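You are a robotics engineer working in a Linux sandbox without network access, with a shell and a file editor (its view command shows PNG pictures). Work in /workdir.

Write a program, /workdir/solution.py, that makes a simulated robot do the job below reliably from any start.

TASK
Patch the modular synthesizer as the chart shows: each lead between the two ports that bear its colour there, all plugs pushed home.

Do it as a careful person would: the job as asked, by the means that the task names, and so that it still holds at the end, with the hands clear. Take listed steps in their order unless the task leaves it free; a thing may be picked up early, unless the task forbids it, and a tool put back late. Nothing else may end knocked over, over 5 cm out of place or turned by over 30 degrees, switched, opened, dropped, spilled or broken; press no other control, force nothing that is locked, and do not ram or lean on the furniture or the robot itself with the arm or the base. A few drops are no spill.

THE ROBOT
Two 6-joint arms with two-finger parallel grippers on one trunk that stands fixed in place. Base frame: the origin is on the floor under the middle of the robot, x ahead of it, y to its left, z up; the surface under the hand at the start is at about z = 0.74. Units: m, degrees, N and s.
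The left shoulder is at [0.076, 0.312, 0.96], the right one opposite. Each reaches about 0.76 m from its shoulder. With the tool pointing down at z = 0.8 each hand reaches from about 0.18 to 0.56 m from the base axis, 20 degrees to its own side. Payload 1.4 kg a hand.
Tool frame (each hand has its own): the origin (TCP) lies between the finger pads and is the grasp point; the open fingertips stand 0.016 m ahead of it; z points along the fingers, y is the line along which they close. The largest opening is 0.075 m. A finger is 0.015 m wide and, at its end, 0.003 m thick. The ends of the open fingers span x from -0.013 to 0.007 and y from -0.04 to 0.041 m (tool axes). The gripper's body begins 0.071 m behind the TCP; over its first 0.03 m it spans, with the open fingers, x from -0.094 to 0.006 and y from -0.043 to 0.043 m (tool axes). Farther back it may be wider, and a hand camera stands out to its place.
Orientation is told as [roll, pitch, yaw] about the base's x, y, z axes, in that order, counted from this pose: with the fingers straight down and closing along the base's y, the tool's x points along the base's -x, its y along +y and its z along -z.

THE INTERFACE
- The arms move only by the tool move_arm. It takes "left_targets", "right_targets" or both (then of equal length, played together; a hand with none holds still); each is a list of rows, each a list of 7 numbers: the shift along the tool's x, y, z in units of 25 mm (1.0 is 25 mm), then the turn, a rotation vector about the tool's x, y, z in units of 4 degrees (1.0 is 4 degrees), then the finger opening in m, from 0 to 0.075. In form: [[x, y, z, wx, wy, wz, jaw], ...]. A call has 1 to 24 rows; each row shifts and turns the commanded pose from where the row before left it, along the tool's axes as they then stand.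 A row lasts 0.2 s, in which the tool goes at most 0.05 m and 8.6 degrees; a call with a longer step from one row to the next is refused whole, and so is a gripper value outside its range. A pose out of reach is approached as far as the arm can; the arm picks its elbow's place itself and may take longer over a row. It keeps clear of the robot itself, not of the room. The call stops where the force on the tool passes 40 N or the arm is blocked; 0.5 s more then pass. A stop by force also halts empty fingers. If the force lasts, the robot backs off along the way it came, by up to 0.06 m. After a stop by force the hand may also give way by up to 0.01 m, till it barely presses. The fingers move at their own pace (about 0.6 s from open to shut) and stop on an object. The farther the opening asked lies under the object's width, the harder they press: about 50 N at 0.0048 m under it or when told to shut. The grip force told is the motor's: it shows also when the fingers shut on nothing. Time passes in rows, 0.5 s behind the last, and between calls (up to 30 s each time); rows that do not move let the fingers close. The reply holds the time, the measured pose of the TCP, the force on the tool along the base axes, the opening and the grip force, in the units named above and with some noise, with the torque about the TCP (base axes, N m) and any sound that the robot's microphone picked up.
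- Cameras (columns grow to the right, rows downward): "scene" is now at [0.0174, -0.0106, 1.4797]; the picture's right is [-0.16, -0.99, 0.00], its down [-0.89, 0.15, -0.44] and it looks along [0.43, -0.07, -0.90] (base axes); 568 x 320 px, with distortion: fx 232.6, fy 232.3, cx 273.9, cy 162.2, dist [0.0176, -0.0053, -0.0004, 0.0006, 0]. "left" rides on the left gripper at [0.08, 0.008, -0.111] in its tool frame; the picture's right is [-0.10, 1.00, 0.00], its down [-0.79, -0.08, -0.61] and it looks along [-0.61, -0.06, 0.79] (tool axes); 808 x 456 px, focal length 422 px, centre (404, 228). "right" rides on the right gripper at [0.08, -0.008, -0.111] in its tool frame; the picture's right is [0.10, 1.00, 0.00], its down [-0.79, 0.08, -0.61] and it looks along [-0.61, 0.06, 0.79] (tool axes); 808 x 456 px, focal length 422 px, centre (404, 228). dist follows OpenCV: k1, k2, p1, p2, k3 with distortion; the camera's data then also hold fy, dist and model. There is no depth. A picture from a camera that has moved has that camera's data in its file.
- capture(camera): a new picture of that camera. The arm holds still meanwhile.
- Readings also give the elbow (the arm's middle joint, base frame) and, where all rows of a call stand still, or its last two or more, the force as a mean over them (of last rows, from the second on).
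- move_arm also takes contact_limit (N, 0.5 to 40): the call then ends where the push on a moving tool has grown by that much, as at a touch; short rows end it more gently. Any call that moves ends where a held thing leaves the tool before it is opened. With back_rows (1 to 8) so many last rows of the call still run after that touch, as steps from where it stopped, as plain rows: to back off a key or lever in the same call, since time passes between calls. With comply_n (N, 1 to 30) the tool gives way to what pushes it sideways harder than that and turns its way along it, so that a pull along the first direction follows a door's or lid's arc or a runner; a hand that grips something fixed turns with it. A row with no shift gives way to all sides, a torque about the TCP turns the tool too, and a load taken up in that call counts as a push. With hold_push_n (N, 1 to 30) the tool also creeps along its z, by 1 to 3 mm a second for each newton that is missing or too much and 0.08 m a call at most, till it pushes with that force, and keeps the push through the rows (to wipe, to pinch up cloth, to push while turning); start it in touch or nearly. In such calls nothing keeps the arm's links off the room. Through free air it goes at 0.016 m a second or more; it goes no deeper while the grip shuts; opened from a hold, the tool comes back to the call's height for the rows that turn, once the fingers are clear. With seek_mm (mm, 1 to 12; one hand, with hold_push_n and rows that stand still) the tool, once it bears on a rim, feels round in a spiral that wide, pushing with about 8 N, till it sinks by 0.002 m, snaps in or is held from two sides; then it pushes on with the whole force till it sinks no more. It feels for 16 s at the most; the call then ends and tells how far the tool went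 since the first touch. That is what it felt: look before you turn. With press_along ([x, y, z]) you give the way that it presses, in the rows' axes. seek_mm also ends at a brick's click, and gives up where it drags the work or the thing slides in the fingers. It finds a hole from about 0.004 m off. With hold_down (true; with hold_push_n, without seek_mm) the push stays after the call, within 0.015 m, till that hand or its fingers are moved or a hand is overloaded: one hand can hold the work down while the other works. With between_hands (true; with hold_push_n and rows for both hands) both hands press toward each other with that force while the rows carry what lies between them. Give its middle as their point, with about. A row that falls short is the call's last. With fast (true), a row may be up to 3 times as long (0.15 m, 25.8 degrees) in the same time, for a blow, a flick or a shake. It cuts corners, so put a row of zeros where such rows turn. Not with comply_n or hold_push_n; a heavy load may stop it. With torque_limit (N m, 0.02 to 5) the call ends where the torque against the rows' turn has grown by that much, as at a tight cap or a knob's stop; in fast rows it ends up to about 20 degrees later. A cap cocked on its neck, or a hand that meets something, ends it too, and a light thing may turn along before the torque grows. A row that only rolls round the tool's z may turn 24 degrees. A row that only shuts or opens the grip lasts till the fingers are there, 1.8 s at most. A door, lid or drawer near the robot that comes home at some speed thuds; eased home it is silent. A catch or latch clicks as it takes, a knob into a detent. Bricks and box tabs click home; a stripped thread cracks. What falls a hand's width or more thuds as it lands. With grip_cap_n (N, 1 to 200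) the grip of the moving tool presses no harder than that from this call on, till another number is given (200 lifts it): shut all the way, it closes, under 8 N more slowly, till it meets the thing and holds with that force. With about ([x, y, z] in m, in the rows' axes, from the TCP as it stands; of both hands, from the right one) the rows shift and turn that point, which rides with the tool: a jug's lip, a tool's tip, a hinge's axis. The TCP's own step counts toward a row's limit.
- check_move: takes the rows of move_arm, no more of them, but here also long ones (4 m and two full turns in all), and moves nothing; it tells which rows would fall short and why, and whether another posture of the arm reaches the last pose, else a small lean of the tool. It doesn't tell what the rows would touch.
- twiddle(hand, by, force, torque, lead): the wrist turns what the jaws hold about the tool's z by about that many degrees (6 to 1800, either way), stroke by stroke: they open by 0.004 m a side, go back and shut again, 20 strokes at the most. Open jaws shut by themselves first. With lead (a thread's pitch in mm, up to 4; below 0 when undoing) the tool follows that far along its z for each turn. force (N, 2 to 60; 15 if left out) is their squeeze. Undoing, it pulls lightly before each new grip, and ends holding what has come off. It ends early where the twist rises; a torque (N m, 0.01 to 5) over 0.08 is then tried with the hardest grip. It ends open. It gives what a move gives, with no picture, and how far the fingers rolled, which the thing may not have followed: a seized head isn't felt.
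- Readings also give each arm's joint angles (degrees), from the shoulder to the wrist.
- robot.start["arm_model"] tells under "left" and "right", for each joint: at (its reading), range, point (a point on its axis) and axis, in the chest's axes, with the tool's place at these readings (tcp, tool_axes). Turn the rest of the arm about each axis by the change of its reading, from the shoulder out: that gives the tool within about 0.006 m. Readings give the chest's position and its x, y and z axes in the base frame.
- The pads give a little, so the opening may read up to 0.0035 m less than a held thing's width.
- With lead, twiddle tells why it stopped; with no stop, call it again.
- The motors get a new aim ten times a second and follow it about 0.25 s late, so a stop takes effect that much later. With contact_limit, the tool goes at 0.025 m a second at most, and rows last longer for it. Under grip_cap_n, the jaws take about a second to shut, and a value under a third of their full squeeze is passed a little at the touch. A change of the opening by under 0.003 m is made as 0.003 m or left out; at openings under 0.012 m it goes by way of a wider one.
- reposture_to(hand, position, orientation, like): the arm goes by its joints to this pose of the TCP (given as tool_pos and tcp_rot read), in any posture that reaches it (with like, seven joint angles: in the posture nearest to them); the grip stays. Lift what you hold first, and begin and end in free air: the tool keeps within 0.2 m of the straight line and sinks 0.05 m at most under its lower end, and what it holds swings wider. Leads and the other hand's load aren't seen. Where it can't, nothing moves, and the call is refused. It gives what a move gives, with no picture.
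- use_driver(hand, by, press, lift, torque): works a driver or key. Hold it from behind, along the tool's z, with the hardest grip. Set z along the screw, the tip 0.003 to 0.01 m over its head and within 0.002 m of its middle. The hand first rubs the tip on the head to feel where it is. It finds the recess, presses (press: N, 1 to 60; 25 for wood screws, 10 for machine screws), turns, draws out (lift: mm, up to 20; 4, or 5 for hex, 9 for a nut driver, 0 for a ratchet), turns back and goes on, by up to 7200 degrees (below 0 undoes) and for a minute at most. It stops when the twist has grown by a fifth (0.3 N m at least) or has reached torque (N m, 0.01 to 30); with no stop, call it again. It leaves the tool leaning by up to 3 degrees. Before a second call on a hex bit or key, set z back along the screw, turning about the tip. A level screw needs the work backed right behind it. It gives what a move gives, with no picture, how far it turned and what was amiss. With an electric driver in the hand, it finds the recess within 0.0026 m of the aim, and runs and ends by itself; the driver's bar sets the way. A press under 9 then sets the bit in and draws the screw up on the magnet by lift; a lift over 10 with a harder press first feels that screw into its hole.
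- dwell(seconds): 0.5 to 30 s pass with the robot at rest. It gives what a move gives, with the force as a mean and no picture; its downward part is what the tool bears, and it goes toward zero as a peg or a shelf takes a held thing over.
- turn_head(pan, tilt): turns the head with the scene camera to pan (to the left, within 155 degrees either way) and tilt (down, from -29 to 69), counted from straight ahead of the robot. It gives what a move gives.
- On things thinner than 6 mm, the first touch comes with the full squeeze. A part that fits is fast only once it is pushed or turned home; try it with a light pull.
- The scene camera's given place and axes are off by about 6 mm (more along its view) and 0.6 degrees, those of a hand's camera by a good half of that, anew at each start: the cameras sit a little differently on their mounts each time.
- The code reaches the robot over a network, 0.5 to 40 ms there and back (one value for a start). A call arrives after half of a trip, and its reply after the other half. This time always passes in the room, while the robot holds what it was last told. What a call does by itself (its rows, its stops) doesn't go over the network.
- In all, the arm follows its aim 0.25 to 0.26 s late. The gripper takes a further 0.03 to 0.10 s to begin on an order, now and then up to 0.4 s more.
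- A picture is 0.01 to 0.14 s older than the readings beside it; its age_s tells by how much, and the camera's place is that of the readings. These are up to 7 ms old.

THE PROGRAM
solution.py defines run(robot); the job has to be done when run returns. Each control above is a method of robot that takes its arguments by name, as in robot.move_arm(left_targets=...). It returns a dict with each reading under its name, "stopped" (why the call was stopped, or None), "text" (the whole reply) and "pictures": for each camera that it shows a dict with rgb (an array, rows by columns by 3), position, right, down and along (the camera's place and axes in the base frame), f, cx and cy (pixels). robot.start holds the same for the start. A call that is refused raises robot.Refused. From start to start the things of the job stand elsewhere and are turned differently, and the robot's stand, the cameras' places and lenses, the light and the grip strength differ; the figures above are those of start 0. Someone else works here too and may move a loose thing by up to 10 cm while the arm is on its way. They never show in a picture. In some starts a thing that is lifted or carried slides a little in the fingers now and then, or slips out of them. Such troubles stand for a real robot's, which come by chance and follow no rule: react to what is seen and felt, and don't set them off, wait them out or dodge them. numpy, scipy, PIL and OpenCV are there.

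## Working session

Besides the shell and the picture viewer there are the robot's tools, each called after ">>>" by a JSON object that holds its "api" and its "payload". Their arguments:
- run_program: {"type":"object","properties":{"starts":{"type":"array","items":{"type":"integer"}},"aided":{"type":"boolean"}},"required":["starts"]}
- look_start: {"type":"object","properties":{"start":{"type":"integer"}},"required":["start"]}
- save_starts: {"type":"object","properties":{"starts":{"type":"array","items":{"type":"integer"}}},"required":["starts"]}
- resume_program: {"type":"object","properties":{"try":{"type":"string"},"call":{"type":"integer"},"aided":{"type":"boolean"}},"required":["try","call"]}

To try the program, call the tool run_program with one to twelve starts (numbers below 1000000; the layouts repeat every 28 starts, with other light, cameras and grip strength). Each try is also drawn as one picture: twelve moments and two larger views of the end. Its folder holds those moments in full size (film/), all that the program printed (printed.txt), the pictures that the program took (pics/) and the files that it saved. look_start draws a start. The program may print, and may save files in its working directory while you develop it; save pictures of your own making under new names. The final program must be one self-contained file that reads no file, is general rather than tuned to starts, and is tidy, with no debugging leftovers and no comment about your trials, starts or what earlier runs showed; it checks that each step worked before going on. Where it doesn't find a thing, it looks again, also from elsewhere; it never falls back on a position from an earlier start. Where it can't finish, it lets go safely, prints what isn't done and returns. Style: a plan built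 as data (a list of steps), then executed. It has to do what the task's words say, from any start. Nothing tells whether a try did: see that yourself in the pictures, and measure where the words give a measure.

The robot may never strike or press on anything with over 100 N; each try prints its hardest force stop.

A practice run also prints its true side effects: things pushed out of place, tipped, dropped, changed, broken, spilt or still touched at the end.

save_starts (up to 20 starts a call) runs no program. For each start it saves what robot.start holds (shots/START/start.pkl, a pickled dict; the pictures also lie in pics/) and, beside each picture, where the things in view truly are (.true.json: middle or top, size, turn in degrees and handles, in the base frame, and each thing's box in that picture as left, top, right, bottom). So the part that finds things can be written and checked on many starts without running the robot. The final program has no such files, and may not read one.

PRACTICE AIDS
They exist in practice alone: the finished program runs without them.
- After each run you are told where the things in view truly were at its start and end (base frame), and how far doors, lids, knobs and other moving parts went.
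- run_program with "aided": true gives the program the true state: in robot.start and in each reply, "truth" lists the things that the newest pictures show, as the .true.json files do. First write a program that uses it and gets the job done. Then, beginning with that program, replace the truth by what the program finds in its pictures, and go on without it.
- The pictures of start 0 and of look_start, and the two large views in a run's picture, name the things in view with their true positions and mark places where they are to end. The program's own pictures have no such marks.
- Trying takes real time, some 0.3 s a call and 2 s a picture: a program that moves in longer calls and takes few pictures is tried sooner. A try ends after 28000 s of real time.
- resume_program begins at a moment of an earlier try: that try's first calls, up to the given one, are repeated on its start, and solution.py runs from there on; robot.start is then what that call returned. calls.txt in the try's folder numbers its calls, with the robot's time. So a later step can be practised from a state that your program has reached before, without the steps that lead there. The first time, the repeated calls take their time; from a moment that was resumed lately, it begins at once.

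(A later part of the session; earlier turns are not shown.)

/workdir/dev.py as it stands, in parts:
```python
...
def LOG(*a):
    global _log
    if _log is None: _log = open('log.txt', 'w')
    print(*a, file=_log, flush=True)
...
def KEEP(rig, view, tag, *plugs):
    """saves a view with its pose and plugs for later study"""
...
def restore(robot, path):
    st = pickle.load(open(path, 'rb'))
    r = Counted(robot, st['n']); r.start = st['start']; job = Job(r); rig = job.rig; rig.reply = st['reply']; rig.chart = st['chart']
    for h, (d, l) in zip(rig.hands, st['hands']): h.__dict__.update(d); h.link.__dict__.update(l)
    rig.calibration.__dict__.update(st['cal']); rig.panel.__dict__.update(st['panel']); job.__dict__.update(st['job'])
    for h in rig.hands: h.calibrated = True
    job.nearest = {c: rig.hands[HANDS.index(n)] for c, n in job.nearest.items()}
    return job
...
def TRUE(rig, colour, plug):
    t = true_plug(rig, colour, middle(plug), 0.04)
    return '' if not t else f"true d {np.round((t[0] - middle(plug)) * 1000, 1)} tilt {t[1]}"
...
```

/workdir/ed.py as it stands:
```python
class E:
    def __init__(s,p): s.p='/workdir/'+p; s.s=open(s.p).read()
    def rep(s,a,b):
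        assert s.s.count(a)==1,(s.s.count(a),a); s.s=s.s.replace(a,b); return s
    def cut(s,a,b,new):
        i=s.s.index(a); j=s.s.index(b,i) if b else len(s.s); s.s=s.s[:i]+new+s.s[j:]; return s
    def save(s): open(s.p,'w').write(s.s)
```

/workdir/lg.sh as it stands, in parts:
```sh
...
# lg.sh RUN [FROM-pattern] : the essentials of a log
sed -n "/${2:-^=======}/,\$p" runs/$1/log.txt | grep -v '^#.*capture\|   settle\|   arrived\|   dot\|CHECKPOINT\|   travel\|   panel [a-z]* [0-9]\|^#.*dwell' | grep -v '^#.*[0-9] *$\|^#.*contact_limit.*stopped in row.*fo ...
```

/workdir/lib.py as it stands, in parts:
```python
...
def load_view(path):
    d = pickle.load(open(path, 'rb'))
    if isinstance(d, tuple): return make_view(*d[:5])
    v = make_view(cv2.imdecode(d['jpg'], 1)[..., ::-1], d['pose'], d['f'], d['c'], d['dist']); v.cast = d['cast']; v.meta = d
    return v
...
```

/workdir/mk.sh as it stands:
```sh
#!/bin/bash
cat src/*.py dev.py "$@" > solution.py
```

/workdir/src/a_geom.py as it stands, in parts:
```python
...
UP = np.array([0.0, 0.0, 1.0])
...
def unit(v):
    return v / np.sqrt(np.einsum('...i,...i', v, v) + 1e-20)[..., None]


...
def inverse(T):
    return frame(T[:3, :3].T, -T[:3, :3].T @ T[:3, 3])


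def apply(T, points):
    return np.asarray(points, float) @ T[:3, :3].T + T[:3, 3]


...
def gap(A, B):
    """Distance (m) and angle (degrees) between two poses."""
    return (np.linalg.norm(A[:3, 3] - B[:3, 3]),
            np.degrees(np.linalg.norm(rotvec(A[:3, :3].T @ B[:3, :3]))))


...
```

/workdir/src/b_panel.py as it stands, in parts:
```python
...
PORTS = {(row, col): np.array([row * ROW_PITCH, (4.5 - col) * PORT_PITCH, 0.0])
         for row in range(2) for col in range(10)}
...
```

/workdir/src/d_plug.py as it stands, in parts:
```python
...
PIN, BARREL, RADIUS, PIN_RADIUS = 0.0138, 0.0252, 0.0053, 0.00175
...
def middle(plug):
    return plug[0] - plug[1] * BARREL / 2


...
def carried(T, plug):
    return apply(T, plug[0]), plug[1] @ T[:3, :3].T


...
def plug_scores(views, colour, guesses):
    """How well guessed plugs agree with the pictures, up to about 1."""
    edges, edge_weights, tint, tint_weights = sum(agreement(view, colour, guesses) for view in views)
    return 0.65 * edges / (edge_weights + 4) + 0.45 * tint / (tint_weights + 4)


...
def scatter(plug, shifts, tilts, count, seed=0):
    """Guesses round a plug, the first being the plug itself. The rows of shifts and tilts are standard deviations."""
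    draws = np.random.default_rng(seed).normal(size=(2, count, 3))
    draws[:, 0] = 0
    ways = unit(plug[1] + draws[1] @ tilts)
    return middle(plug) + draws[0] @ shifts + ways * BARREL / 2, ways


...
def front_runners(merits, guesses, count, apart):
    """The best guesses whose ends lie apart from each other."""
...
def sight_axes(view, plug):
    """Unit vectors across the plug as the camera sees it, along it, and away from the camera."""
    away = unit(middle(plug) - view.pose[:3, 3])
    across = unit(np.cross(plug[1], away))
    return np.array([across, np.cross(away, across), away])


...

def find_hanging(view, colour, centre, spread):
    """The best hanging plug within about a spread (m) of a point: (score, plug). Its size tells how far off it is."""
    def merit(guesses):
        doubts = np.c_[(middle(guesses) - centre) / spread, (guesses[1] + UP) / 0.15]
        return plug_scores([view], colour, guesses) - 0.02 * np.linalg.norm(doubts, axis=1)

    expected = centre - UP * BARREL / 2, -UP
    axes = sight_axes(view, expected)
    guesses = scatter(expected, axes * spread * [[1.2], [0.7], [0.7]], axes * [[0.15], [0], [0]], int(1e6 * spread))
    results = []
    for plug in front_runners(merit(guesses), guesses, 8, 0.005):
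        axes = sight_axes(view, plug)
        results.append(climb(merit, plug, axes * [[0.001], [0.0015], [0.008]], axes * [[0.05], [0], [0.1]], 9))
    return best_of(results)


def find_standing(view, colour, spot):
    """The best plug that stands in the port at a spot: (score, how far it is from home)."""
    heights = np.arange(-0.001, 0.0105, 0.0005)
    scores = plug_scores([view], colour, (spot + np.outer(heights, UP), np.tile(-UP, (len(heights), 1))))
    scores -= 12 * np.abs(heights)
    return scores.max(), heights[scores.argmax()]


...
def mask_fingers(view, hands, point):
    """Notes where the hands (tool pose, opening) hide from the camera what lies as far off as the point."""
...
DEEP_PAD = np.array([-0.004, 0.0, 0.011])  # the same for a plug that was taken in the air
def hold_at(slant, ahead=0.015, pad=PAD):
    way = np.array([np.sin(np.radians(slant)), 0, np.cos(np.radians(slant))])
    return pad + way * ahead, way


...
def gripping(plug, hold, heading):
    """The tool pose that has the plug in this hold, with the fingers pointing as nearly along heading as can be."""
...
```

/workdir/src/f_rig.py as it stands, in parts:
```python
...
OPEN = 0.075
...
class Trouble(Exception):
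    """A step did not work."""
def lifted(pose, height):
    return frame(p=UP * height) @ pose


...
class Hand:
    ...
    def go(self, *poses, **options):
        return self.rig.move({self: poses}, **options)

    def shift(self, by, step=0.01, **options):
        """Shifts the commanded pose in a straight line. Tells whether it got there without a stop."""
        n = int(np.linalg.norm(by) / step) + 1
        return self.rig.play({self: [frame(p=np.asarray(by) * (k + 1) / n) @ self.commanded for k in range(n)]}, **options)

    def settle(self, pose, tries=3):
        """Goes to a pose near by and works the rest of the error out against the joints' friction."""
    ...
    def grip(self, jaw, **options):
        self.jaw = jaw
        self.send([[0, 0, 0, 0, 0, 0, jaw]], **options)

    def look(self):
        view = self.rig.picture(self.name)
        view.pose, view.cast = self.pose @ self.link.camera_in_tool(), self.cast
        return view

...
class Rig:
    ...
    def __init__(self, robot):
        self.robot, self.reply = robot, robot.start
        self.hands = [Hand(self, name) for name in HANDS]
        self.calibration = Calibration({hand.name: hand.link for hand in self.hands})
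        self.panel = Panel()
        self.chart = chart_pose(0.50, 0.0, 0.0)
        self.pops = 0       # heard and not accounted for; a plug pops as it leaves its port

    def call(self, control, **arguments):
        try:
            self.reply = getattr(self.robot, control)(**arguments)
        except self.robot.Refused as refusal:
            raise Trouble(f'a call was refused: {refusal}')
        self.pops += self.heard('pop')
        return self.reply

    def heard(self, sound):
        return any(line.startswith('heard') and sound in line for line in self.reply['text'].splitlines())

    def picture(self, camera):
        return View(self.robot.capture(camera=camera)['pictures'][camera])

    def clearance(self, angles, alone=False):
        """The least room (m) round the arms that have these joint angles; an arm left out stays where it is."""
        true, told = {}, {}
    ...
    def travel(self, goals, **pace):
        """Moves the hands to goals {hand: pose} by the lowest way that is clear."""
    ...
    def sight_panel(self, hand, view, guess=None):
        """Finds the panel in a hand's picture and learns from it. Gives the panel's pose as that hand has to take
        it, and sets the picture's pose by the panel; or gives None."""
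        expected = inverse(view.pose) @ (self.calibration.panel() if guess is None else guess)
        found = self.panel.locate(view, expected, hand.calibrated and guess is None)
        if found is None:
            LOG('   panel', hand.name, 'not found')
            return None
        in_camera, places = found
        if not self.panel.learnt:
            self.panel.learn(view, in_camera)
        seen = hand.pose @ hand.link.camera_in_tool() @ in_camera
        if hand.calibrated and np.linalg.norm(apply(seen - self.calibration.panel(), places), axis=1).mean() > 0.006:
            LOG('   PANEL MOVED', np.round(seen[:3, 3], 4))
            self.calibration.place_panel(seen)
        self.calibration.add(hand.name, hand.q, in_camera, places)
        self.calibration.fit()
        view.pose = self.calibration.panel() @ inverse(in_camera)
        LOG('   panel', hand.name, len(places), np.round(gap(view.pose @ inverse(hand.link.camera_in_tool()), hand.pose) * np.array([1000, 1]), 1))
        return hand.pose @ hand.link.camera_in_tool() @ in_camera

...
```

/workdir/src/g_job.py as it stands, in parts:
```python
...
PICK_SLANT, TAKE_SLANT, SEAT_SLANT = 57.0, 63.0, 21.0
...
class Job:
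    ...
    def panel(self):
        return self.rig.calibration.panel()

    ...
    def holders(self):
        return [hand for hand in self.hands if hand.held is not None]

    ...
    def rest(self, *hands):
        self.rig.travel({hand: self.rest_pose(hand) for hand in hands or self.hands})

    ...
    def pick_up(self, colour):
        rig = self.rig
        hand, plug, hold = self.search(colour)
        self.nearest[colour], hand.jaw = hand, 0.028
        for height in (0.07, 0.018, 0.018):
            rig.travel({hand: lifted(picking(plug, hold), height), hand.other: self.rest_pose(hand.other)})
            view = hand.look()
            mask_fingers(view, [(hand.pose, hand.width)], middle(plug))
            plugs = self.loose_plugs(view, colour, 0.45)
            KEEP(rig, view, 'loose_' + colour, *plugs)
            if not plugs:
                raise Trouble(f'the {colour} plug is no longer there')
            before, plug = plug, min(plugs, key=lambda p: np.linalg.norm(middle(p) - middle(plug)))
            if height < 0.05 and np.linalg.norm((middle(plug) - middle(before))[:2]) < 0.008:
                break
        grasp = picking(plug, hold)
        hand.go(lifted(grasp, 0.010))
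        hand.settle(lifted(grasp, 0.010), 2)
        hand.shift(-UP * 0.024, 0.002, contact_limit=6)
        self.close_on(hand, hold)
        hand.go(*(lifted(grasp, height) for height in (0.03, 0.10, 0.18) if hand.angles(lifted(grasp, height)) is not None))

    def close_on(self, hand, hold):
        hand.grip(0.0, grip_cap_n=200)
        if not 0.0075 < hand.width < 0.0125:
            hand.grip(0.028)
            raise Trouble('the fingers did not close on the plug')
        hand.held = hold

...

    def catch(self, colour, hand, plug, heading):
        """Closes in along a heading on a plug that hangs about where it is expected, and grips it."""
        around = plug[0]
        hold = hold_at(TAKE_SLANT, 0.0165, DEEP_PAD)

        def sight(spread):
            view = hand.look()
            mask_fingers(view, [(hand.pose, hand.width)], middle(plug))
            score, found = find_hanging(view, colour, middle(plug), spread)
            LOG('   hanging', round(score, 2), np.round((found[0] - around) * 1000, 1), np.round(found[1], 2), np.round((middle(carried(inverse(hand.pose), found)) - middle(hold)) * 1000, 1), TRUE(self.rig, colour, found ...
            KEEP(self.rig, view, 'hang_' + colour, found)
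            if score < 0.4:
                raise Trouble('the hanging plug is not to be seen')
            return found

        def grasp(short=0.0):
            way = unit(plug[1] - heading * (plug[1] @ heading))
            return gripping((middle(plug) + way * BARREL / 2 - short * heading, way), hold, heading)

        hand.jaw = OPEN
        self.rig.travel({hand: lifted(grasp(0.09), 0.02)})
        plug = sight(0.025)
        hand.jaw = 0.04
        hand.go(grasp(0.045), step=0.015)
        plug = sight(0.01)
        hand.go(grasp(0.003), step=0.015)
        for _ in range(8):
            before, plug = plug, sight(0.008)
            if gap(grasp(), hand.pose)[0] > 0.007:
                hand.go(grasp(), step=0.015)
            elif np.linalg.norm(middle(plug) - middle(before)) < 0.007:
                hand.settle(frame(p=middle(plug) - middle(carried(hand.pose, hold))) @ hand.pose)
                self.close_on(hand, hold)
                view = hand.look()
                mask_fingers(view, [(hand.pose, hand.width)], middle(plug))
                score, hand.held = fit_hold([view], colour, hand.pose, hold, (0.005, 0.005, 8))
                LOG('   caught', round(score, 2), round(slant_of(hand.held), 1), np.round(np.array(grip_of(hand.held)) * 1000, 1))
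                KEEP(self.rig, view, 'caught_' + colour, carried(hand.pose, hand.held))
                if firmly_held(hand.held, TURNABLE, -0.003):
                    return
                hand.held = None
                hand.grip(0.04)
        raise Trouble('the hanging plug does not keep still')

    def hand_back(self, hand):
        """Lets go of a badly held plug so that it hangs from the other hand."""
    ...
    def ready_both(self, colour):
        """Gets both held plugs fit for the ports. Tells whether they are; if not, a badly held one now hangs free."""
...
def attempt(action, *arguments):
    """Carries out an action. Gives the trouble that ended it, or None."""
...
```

View /workdir/view/a.png

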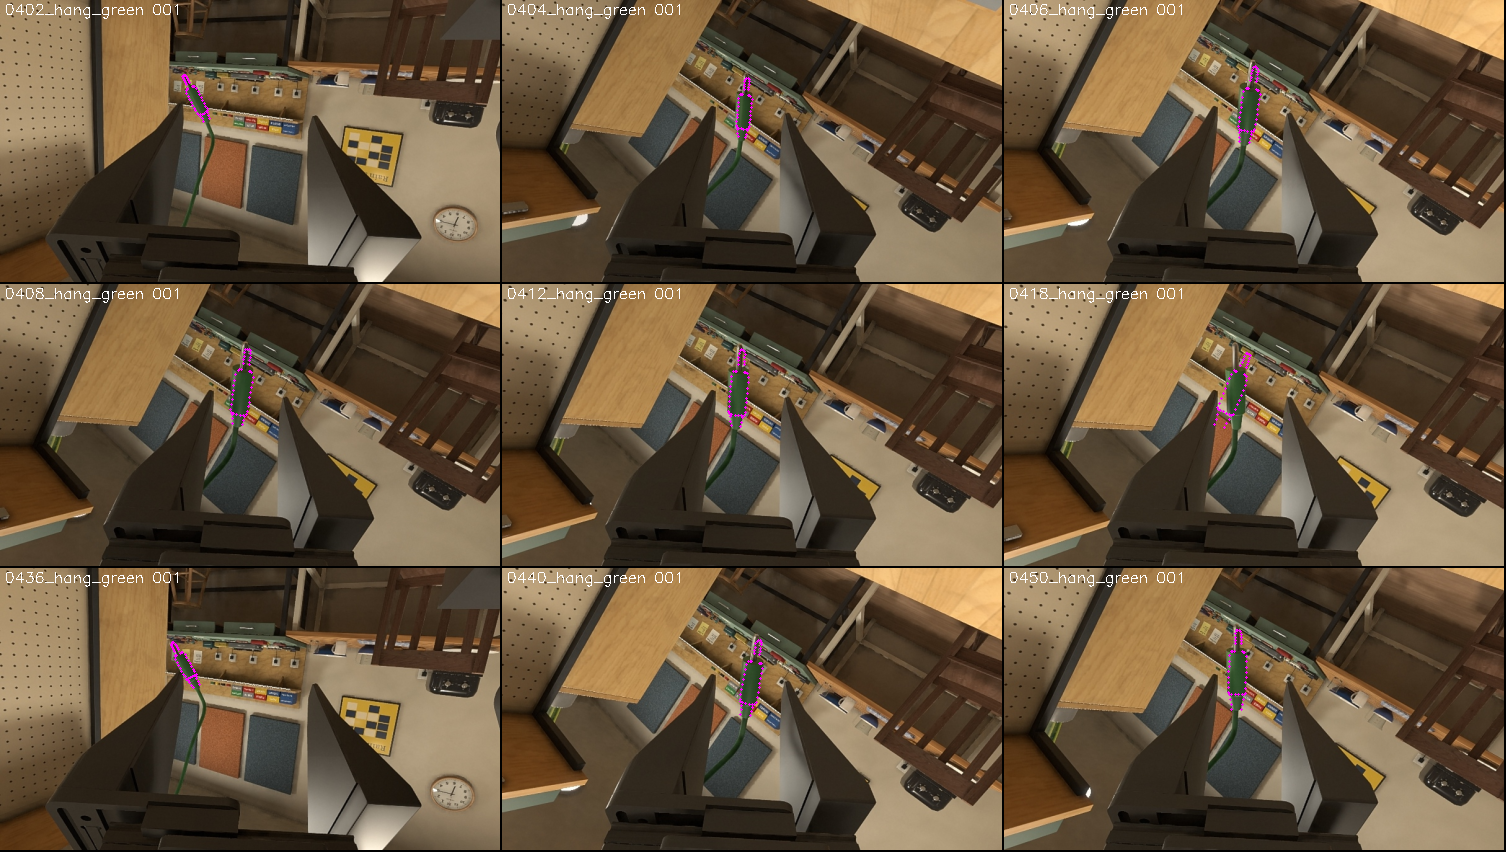

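```bash
cd /workdir; python - <<'E'
from ed import E
e=E('src/d_plug.py')
e.cut('''def find_hanging(''','''    results = []
    for plug in front_runners(merit(guesses), guesses, 8''','''def find_hanging(view, colour, expected, spread, lean):
    """The best hanging plug within about a spread (m) and a lean of an expected one: (score, plug). Its size tells
    how far off it is."""
    centre, across = middle(expected), sight_axes(view, (expected[0], -UP))[0]
    way = unit(across * (across @ expected[1]) + UP * expected[1][2])

    def merit(guesses):
        doubts = np.c_[(middle(guesses) - centre) / spread, (guesses[1] - way) / lean]
        return plug_scores([view], colour, guesses) - 0.02 * np.linalg.norm(doubts, axis=1)

    start = centre + way * BARREL / 2, way
    axes = sight_axes(view, start)
    guesses = scatter(start, axes * spread * [[1.2], [0.7], [0.7]], axes * [[lean], [0], [0]], int(1e6 * spread))
''')
e.save()
e=E('src/g_job.py')
e.cut('''    def catch(self''','''                self.close_on(hand, hold)
                view = hand.look()''','''    def catch(self, colour, hand, plug, heading):
        """Closes in along a heading on a plug that hangs about where it is expected, and grips it."""
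        hold = hold_at(TAKE_SLANT, 0.0165, DEEP_PAD)

        def sight(*searches):
            view = hand.look()
            for spread, lean in searches:
                mask_fingers(view, [(hand.pose, hand.width)], middle(plug))
                score, found = find_hanging(view, colour, plug, spread, lean)
                LOG('   hanging', round(score, 2), np.round((found[0] - plug[0]) * 1000, 1), np.round(found[1], 2), np.round((middle(carried(inverse(hand.pose), found)) - middle(hold)) * 1000, 1), TRUE(self.rig, colour, found))
                if score > 0.52:
                    break
            KEEP(self.rig, view, 'hang_' + colour, found)
            if score < 0.4:
                raise Trouble('the hanging plug is not to be seen')
            return found

        def grasp(short=0.0):
            """The hand stays upright, so that the cord passes between the fingers; the pads right a plug that leans."""
            return gripping((middle(plug) - UP * BARREL / 2 - short * heading, -UP), hold, heading)

        hand.jaw = OPEN
        self.rig.travel({hand: lifted(grasp(0.09), 0.02)})
        plug = sight((0.025, 0.15), (0.04, 0.4))
        hand.jaw = jaw = min(0.04 + 0.05 * np.linalg.norm(plug[1][:2]), OPEN)
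        hand.go(grasp(0.045), step=0.015)
        first = plug = sight((0.01, 0.15), (0.02, 0.3))
        hand.go(grasp(0.003), step=0.015)
        for _ in range(8):
            before, plug = plug, sight((0.008, 0.15))
            if np.linalg.norm(middle(plug) - middle(first)) > 0.035:
                break
            if gap(grasp(), hand.pose)[0] > 0.007:
                hand.go(grasp(), step=0.015)
            elif np.linalg.norm(middle(plug) - middle(before)) < 0.007:
                hand.settle(grasp())
''')
e.rep('''                hand.held = None
                hand.grip(0.04)
        raise''','''                hand.held = None
                hand.grip(jaw)
        raise''')
e.save()
e=E('src/f_rig.py')
e.rep('''    def picture(self, camera):
''','''    def picture(self, camera):
        """A picture taken at rest."""
        if self.moved:
            self.call('dwell', seconds=0.5)
''')
e.rep('''        self.pops += self.heard('pop')
''','''        self.pops += self.heard('pop')
        self.moved = control != 'dwell'
''')
e.rep('''        self.pops = 0 ''','''        self.moved = True
        self.pops = 0 ''')
e.rep('''        if hand.calibrated and np.linalg.norm(apply(seen - self.calibration.panel(), places), axis=1).mean() > 0.006:
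''','''        shift = apply(seen - self.calibration.panel(), places)
        if hand.calibrated and np.linalg.norm(shift[:, :2], axis=1).mean() > 0.005 + abs(shift[:, 2].mean()):
''')
e.save()
E
cat > x2.py <<'E'

def run(robot):
    here = os.getcwd().split('start')[-1]
    ck, colour = {'400001': ('044_start400001/ck_113_taken', 'orange'), '31017': ('044_start31017/ck_%d_trouble' % 652, 'white')}[here]
    job = restore(robot, f'/workdir/runs/{ck}.pkl'); rig = job.rig
    def step(action, *a):
        for job.setbacks in range(4):
            if attempt(action, *a) is None: return
            attempt(job.back_off)
    if here == '400001':
        for k in range(4):
            LOG('======= round', k)
            job.ready_both(colour)
            if len(job.holders) == 2: job.hand_back(job.hands[k % 2])
            step(job.take_free_end, colour, job.holders[0])
    step(job.patch, colour)
    if here == '31017': step(job.inspect); step(job.patch, 'blue')
    job.rest()
E
ls runs/044_start31017/ck_6*trouble*; ./mk.sh x2.py
```

```text
runs/044_start31017/ck_638_trouble.pkl
runs/044_start31017/ck_646_trouble.pkl
runs/044_start31017/ck_652_trouble.pkl
runs/044_start31017/ck_658_trouble.pkl
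runs/044_start31017/ck_668_trouble.pkl
runs/044_start31017/ck_674_trouble.pkl
```

```bash
cd /workdir; awk '/======= blue/{f=1} /======= purple/{f=0} f' runs/044_start31017/log.txt | awk '/CHECKPOINT over/{g++} g==1' | grep -v 'settle\|capture\|panel' | sed "s/{.hold_push_n[^}]*}//; s/stopped in row.*//" | cut -c1-170; grep -h 'heard' runs/044_start31017/log.txt | grep -v snap | cut -c1-200
```

```text
CHECKPOINT over 473
   hold left 0.63 [ 0.6 -0.2 27.2] 23.4 [15.8  1.8] tilt 1.8 
   tip - port [-5.1  0.3 13.3] [-0.03  0.02 -1.  ]
   cord 239
#476 move_arm t=580.2  L 1 [0.3789, -0.1121, 0.8325] F[1.8, -2.9, -0.6] w0.0098/53.2  
#477 move_arm t=580.9  L 1 [0.3795, -0.1124, 0.8338] F[2.4, -2.4, -1.0] w0.0098/52.7  
#478 move_arm t=581.8  L 1 [0.3782, -0.1095, 0.8279] F[4.2, -5.0, -1.1] w0.0098/53.4  
#479 move_arm t=582.6  L 1 [0.3793, -0.1127, 0.8299] F[-4.7, 5.4, -0.5] w0.0098/52.9  
#480 move_arm t=583.4  L 1 [0.3887, -0.1141, 0.8293] F[-4.6, 5.3, 0.2] w0.0098/53.8  
#481 move_arm t=584.1  L 1 [0.3886, -0.1151, 0.8282] F[-3.8, 3.9, 0.4] w0.0098/53.2  
#482 move_arm t=584.8  L 1 [0.3961, -0.1153, 0.8273] F[-6.3, 6.9, -0.4] w0.0098/53.2  
#483 move_arm t=585.6  L 1 [0.3979, -0.1172, 0.8276] F[-4.4, 5.8, 0.1] w0.0098/52.7  
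#484 move_arm t=586.3  L 1 [0.3949, -0.1166, 0.832] F[3.4, -3.4, 0.0] w0.0098/52.8  
#485 move_arm t=587.1  L 1 [0.3938, -0.1162, 0.8345] F[4.3, -5.4, -0.3] w0.0098/53.4  
#486 move_arm t=587.8  L 1 [0.3819, -0.1113, 0.8331] F[2.1, -2.0, -1.4] w0.0098/53.3  
#487 move_arm t=588.6  L 1 [0.3847, -0.1141, 0.8364] F[-1.8, 3.1, -0.4] w0.0098/53.0  
#488 move_arm t=589.3  L 1 [0.3838, -0.1127, 0.8334] F[1.4, -0.4, 0.4] w0.0098/53.2  
#489 move_arm t=590.0  L 1 [0.3828, -0.1114, 0.8287] F[1.1, -1.4, 0.9] w0.0098/53.1  
#490 move_arm t=590.8  L 1 [0.3839, -0.1129, 0.8272] F[-2.9, 3.8, 0.1] w0.0098/52.3  
#491 move_arm t=591.5  L 1 [0.385, -0.1135, 0.8284] F[-1.6, 3.1, -1.4] w0.0098/52.7  
#492 move_arm t=594.1 {'contact_limit': 8} L 10 [0.3847, -0.1133, 0.8187] F[-2.7, 2.8, -1.3] w0.0098/53.2 
   nose 6.5 [ 0.4 -0.3 -7.3]
#493 move_arm t=596.2  L 8 [0.3848, -0.1117, 0.81] F[-5.0, 2.1, 25.2] w0.0098/52.9  ['heard: snap']
   nose -2.0 True
#494 move_arm t=596.9  L 1 [0.3852, -0.1117, 0.8116] F[-6.2, 3.3, 18.2] w0.0098/53.4  
#495 move_arm t=597.7  L 1 [0.3865, -0.1129, 0.8057] F[0.0, -0.1, 6.5] w0.0196/0.0  
#496 move_arm t=598.8  L 3 [0.3485, -0.082, 0.8494] F[3.2, -4.6, -0.8] w0.0199/0.0  
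   arrived [[18.4, 0.2]]
CHECKPOINT seated 496
#497 move_arm t=600.6  L 6 [0.3523, -0.0266, 0.8802] F[0.6, 0.4, 1.0] w0.0199/0.1 R 6 [0.3402, -0.1924, 0.831] F[-0.4, -0.3, 2.4] w0.0098/52.4  
   arrived [[1.9, 0.3], [4.7, 0.8]]
```

>>> {"api": "resume_program", "payload": {"try": "044_start400001", "call": 113}}

```text
start 400001: the program crashed; ended at 161 s after 1 calls; force stops 0; side effects: orange patch a is still touched; orange patch b is still touched; orange patch is still touched; picture: runs/045_start400001/film.png
truly, at the start (base frame, m): red patch lead middle [0.38, 0.246, 0.751]; red plug middle [0.357, 0.151, 0.754], turned 29.0 degrees; red plug middle [0.395, 0.149, 0.754], turned 87.0 degrees; orange patch lead middle [0.452, 0.244, 0.751]; orange plug middle [0.429, 0.148, 0.754], turned 36.0 degrees; orange plug middle [0.467, 0.146, 0.754], turned 159.0 degrees; yellow patch lead middle [0.406, -0.466, 0.751]; yellow plug middle [0.385, -0.37, 0.754], turned 93.0 degrees; yellow plug middle [0.423, -0.37, 0.754], turned 145.0 degrees; green patch lead middle [0.476, -0.465, 0.751]; green plug middle [0.455, -0.369, 0.754], turned 166.0 degrees; green plug middle [0.493, -0.368, 0.754], turned 22.0 degrees; blue patch lead middle [0.308, 0.25, 0.751]; blue plug middle [0.285, 0.154, 0.754], turned 35.0 degrees; blue plug middle [0.323, 0.152, 0.754], turned 47.0 degrees; purple patch lead middle [0.266, -0.47, 0.751]
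truly, at the end (base frame, m): red patch lead middle [0.404, 0.004, 0.82]; red plug middle [0.351, 0.027, 0.799], turned 147.0 degrees; red plug middle [0.386, -0.034, 0.799], turned 95.0 degrees; orange patch lead middle [0.397, 0.141, 1.053]; orange plug middle [0.375, 0.11, 1.141], turned -173.0 degrees; orange plug middle [0.408, 0.11, 0.897], turned 116.0 degrees; yellow plug middle [0.385, -0.37, 0.754], turned 93.0 degrees; yellow plug middle [0.423, -0.37, 0.754], turned 145.0 degrees; green patch lead middle [0.476, -0.465, 0.751]; green plug middle [0.455, -0.369, 0.754], turned 166.0 degrees; green plug middle [0.493, -0.368, 0.754], turned 22.0 degrees; blue patch lead middle [0.309, 0.25, 0.751]; blue plug middle [0.282, 0.154, 0.755], turned 154.0 degrees; blue plug middle [0.323, 0.152, 0.755], turned 21.0 degrees; purple patch lead middle [0.266, -0.47, 0.751]; white plug middle [0.353, -0.371, 0.754], turned 22.0 degrees
Traceback (most recent call last):
  File "solution.py", line 1874, in run
    job.ready_both(colour)
    ~~~~~~~~~~~~~~^^^^^^^^
  File "solution.py", line 1502, in ready_both
    self.rig.move({hand: [lifted(hand.pose, max(0.0, pose[2, 3] - hand.pose[2, 3])), pose]
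    ~~~~~~~~~~~~~^^^^^^^^^^^^^^^^^^^^^^^^^^^^^^^^^^^^^^^^^^^^^^^^^^^^^^^^^^^^^^^^^^^^^^^^^
  File "solution.py", line 1120, in move
    raise Trouble('a move was stopped or fell short')
<run_path>.Trouble: a move was stopped or fell short
```

>>> {"api": "resume_program", "payload": {"try": "044_start31017", "call": 652}}

```text
start 31017: the program crashed; ended at 1006 s after 157 calls; force stops 1, the hardest at 47 N; side effects: modular was pushed out of place; blue patch a is still touched; blue patch b is still touched; blue patch is still touched; white patch is still touched; picture: runs/046_start31017/film.png
truly, at the start (base frame, m): red patch lead middle [0.38, 0.246, 0.751]; red plug middle [0.357, 0.151, 0.754], turned 29.0 degrees; red plug middle [0.395, 0.149, 0.754], turned 87.0 degrees; orange patch lead middle [0.452, 0.244, 0.751]; orange plug middle [0.429, 0.148, 0.754], turned 36.0 degrees; orange plug middle [0.467, 0.146, 0.754], turned 159.0 degrees; yellow patch lead middle [0.406, -0.466, 0.751]; yellow plug middle [0.385, -0.37, 0.754], turned 93.0 degrees; yellow plug middle [0.423, -0.37, 0.754], turned 145.0 degrees; green patch lead middle [0.476, -0.465, 0.751]; green plug middle [0.455, -0.369, 0.754], turned 166.0 degrees; green plug middle [0.493, -0.368, 0.754], turned 22.0 degrees; blue patch lead middle [0.308, 0.25, 0.751]; blue plug middle [0.285, 0.154, 0.754], turned 35.0 degrees; blue plug middle [0.323, 0.152, 0.754], turned 47.0 degrees; purple patch lead middle [0.266, -0.47, 0.751]
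truly, at the end (base frame, m): red patch lead middle [0.484, 0.269, 0.81]; red plug middle [0.453, 0.32, 0.799], turned 119.0 degrees; red plug middle [0.442, 0.25, 0.799], turned 56.0 degrees; orange patch lead middle [0.448, 0.246, 0.817]; orange plug middle [0.481, 0.298, 0.799], turned 95.0 degrees; orange plug middle [0.395, 0.25, 0.799], turned 72.0 degrees; yellow patch lead middle [0.39, 0.209, 0.808]; yellow plug middle [0.404, 0.203, 0.799], turned 7.0 degrees; yellow plug middle [0.414, 0.273, 0.8], turned 105.0 degrees; green patch lead middle [0.418, 0.196, 0.822]; green plug middle [0.365, 0.156, 0.799], turned -5.0 degrees; green plug middle [0.434, 0.297, 0.799], turned 77.0 degrees; blue patch lead middle [0.409, 0.035, 0.996]; blue plug middle [0.398, -0.095, 0.967], turned 123.0 degrees; blue plug middle [0.377, 0.184, 0.973], turned -136.0 degrees; purple patch lead middle [0.395, 0.151, 0.814]
Traceback (most recent call last):
  File "solution.py", line 1879, in run
    job.rest()
    ~~~~~~~~^^
  File "solution.py", line 1206, in rest
    self.rig.travel({hand: self.rest_pose(hand) for hand in hands or self.hands})
    ~~~~~~~~~~~~~~~^^^^^^^^^^^^^^^^^^^^^^^^^^^^^^^^^^^^^^^^^^^^^^^^^^^^^^^^^^^^^^
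  File "solution.py", line 1141, in travel
    self.move(best[1], **pace)
    ~~~~~~~~~^^^^^^^^^^^^^^^^^
  File "solution.py", line 1120, in move
    raise Trouble('a move was stopped or fell short')
<run_path>.Trouble: a move was stopped or fell short
```

```bash
cd /workdir; cat > t27.py <<'E'
from lib import *
for f in sorted(glob.glob('runs/044_start31017/v0[456]*left*.pkl')+glob.glob('runs/044_start31017/v0[456]*seat*right*.pkl')):
    if int(f.split('/v')[1][:4])<496: continue
    v=load_view(f); s,h=find_standing(v,'blue',apply(v.meta['panel'],PORTS[(1,5)])); print(f.split('/')[-1][:-4],round(float(s),2),round(h*1000,1),end=' | ')
E
python t27.py; echo; grep -v 'settle\|capture\|panel\|dwell\|arrived\|travel\|CHECKP' runs/046_start31017/log.txt | sed "s/{.hold_push_n[^}]*}//; s/stopped in row.*the force/STOP/" | cut -c1-150 | awk '/faults/{f=1} f||/hanging|caught|hold |TROUB|nose/' | head -60
```

```text
v0499_seat_blue_right+ 0.11 0.0 | v0499_seat_blue_right 0.16 0.0 | v0535_before_purple_left+ 0.29 4.5 | v0535_before_purple_left 0.54 4.5 | v0543_after_purple_left+ 0.35 4.0 | v0543_after_purple_left 0.31 8.5 | v0546_seat_purple_left+ 0.35 5.5 | v0546_seat_purple_left 0.01 -0.5 | v0561_seat_purple_right+ 0.43 5.5 | v0561_seat_purple_right 0.46 5.0 | v0600_before_white_left+ 0.23 0.0 | v0600_before_white_left 0.48 5.0 | v0608_after_white_left+ 0.51 4.5 | v0608_after_white_left 0.38 9.5 | v0624_before_white_left+ 0.42 4.5 | v0624_before_white_left 0.45 2.5 | v0632_after_white_left+ 0.39 5.0 | v0632_after_white_left 0.1 3.0 | 
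   hanging 0.35 [ 30.4 -15.   34.4] [-0.01 -0.   -1.  ] [-56.7 -36.4  75.1] 
   hanging 0.56 [ 54.2 -31.1  13.2] [ 0.57 -0.37 -0.73] [-33.9 -56.2  84.6] 
   hanging 0.52 [ 5.7  7.1 -0. ] [ 0.58 -0.33 -0.74] [-25.6  -2.5  47.9] 
   hanging 0.53 [ 6.2  7.7 -0. ] [ 0.58 -0.33 -0.74] [-25.9  -2.6  48.5] 
   hanging 0.48 [-3.7 -2.3 -1.2] [ 0.54 -0.37 -0.75] [2.  1.2 0. ] 
   caught 0.39 62.7 [18.2 -4.9]
   hold left 0.53 [ 0.5 -0.2 28. ] 24.1 [16.4  2.4] tilt 12.4 
   hold right 0.42 [19.1 -0.3 10.8] 86.9 [23.  -2.5] tilt 74.5 
   hanging 0.59 [ 39.9 -26.    2.9] [ 0.17 -0.24 -0.96] [-27.6 -46.8  85. ] 
   hanging 0.49 [12.6  3.5 -0.5] [ 0.24 -0.15 -0.96] [-25.5  -9.8  47. ] 
   hanging 0.5 [12.6  3.6 -0.5] [ 0.24 -0.14 -0.96] [-25.5  -9.8  47. ] 
   hanging 0.6 [ 1.4 -0.6  0. ] [ 0.22 -0.19 -0.96] [ 0.8 -2.9  2.8] 
   caught 0.42 65.1 [16.2 -3. ]
   hold left 0.541 [ 0.7 -0.1 28.1] 23.9 [16.7  2.2] tilt 11.8 
   hold right 0.59 [11.4  0.  16.9] 69.0 [16.1 -0.9] tilt 56.7 
   hold left 0.541 [ 0.9 -0.1 27.8] 24.2 [16.4  2.1] tilt 12.4 
   hold right 0.53 [ 1.6  0.1 25.4] 27.3 [14.5  1.1] tilt 15.0 
   hold left 0.58 [ 0.7 -0.2 27.7] 25.2 [16.2  2.5] tilt 1.3 
   nose 10.9 [-0.3 -0.3 -2.9]
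   nose -4.2 True
   hold right 0.55 [ 1.5  0.  25.5] 27.6 [14.5  1.4] tilt 0.5 
   nose 13.2 [ 0.8  0.1 -0.6]
   nose -0.4 True
faults {(1, 5): (np.float32(0.62378746), np.float64(0.005))} 0
#740 move_arm t=921.5  L 18 [0.3464, -0.0929, 0.8722] F[-0.3, 0.1, 1.4] w0.0221/0.0 R 18 [0.3862, -0.2762, 0.8746] F[-0.1, -0.4, 1.8] w0.0/40.8  
#744 move_arm t=925.6  L 8 [0.3859, -0.116, 0.818] F[-4.6, 5.5, 2.1] w0.0221/0.0  
#745 move_arm t=926.3  L 1 [0.3857, -0.1143, 0.8165] F[1.5, -2.5, 1.5] w0.0221/0.0  
#746 move_arm t=927.0  L 1 [0.3853, -0.1139, 0.8177] F[-2.9, 3.8, -0.1] w0.0221/0.1  
#747 move_arm t=928.0 {'grip_cap_n': 200} L 1 [0.3853, -0.1139, 0.8178] F[0.6, -2.3, 1.1] w0.0098/52.9  
#748 move_arm t=929.5  L 8 [0.3853, -0.1125, 0.8102] F[-7.0, 5.3, 18.8] w0.0098/52.8  ["left hand out of reach, approached as far as the arm can: row 
   nose -2.8 False
#749 move_arm t=930.3  L 8 [0.3854, -0.1122, 0.8099] F[-5.9, 4.1, 23.9] w0.0095/53.4  ["left hand out of reach, approached as far as the arm can: row 
   nose -3.1 False
#750 move_arm t=931.0  L 8 [0.3854, -0.1122, 0.81] F[-5.9, 4.1, 22.4] w0.0095/53.3  ["left hand out of reach, approached as far as the arm can: row 1 
   nose -3.0 False
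#751 move_arm t=931.8  L 8 [0.3853, -0.1121, 0.8097] F[-5.0, 2.3, 23.8] w0.0095/53.4  ["left hand out of reach, approached as far as the arm can: row 
   nose -3.3 False
#752 move_arm t=932.5  L 8 [0.3853, -0.1121, 0.8097] F[-4.0, 2.0, 23.7] w0.0095/53.6  ["left hand out of reach, approached as far as the arm can: row 
   nose -3.3 False
#753 move_arm t=933.3  L 8 [0.3853, -0.1121, 0.8097] F[-4.4, 1.9, 24.7] w0.0095/53.2  ["left hand out of reach, approached as far as the arm can: row 
   nose -3.3 False
#754 move_arm t=934.0  L 8 [0.3853, -0.1121, 0.8097] F[-4.4, 2.3, 24.8] w0.0095/52.5  ["left hand out of reach, approached as far as the arm can: row 
   nose -3.3 False
#755 move_arm t=934.7  L 8 [0.3853, -0.1121, 0.8097] F[-4.9, 3.2, 24.1] w0.0095/52.8  ["left hand out of reach, approached as far as the arm can: row 
   nose -3.3 False
#756 move_arm t=935.5  L 1 [0.3855, -0.1126, 0.8112] F[-5.8, 6.4, 19.2] w0.0095/53.1  
#757 move_arm t=936.4  L 1 [0.3867, -0.1133, 0.805] F[-3.4, 2.0, 11.2] w0.0196/0.0  
#758 move_arm t=937.6  L 3 [0.3526, -0.0846, 0.8506] F[4.2, -3.6, -0.8] w0.0196/0.2  
#759 move_arm t=939.1  L 5 [0.3497, -0.0255, 0.8793] F[-0.7, 0.3, -0.2] w0.0196/0.1 R 5 [0.3103, -0.2147, 0.8611] F[0.0, -0.4, 1.4] w0.0221/0.0  
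#763 move_arm t=943.0  R 7 [0.3394, -0.1921, 0.8096] F[-3.9, -2.0, 0.3] w0.0221/0.0  
#764 move_arm t=943.7  R 1 [0.3405, -0.1926, 0.8097] F[2.5, 0.3, 0.3] w0.0221/0.3  
#765 move_arm t=944.4  R 1 [0.3405, -0.1922, 0.8097] F[-0.6, -0.5, 1.0] w0.0221/0.1  
#766 move_arm t=945.4 {'grip_cap_n': 200} R 1 [0.3407, -0.1922, 0.8099] F[-2.3, -1.7, 0.0] w0.0098/53.7  
#767 move_arm t=948.1  R 11 [0.343, -0.1913, 0.8392] F[0.3, 0.3, -2.5] w0.0098/53.2  ['heard: pop']
#768 move_arm t=949.1  R 2 [0.3441, -0.1908, 0.9] F[-0.3, -0.3, -2.4] w0.0098/53.7  
#769 move_arm t=952.6  L 15 [0.2528, 0.4038, 1.0037] F[2.8, 1.0, 2.0] w0.0196/0.1  
#770 move_arm t=957.6  R 22 [0.348, -0.1429, 1.2136] F[-0.9, -0.4, -3.3] w0.0098/53.3  ['heard: pop']
#771 move_arm t=961.8  L 18 [0.2855, -0.1014, 0.9604] F[0.4, 0.4, 0.0] w0.0748/0.0  
   hanging 0.45 [ 38.7  -8.1 -17.5] [ 0.19 -0.05 -0.98] [-17.2  36.5 122. ] 
   hanging 0.47 [ 36.3  -4.7 -16.9] [ 0.21 -0.08 -0.97] [-15.5  36.  117.5] 
```

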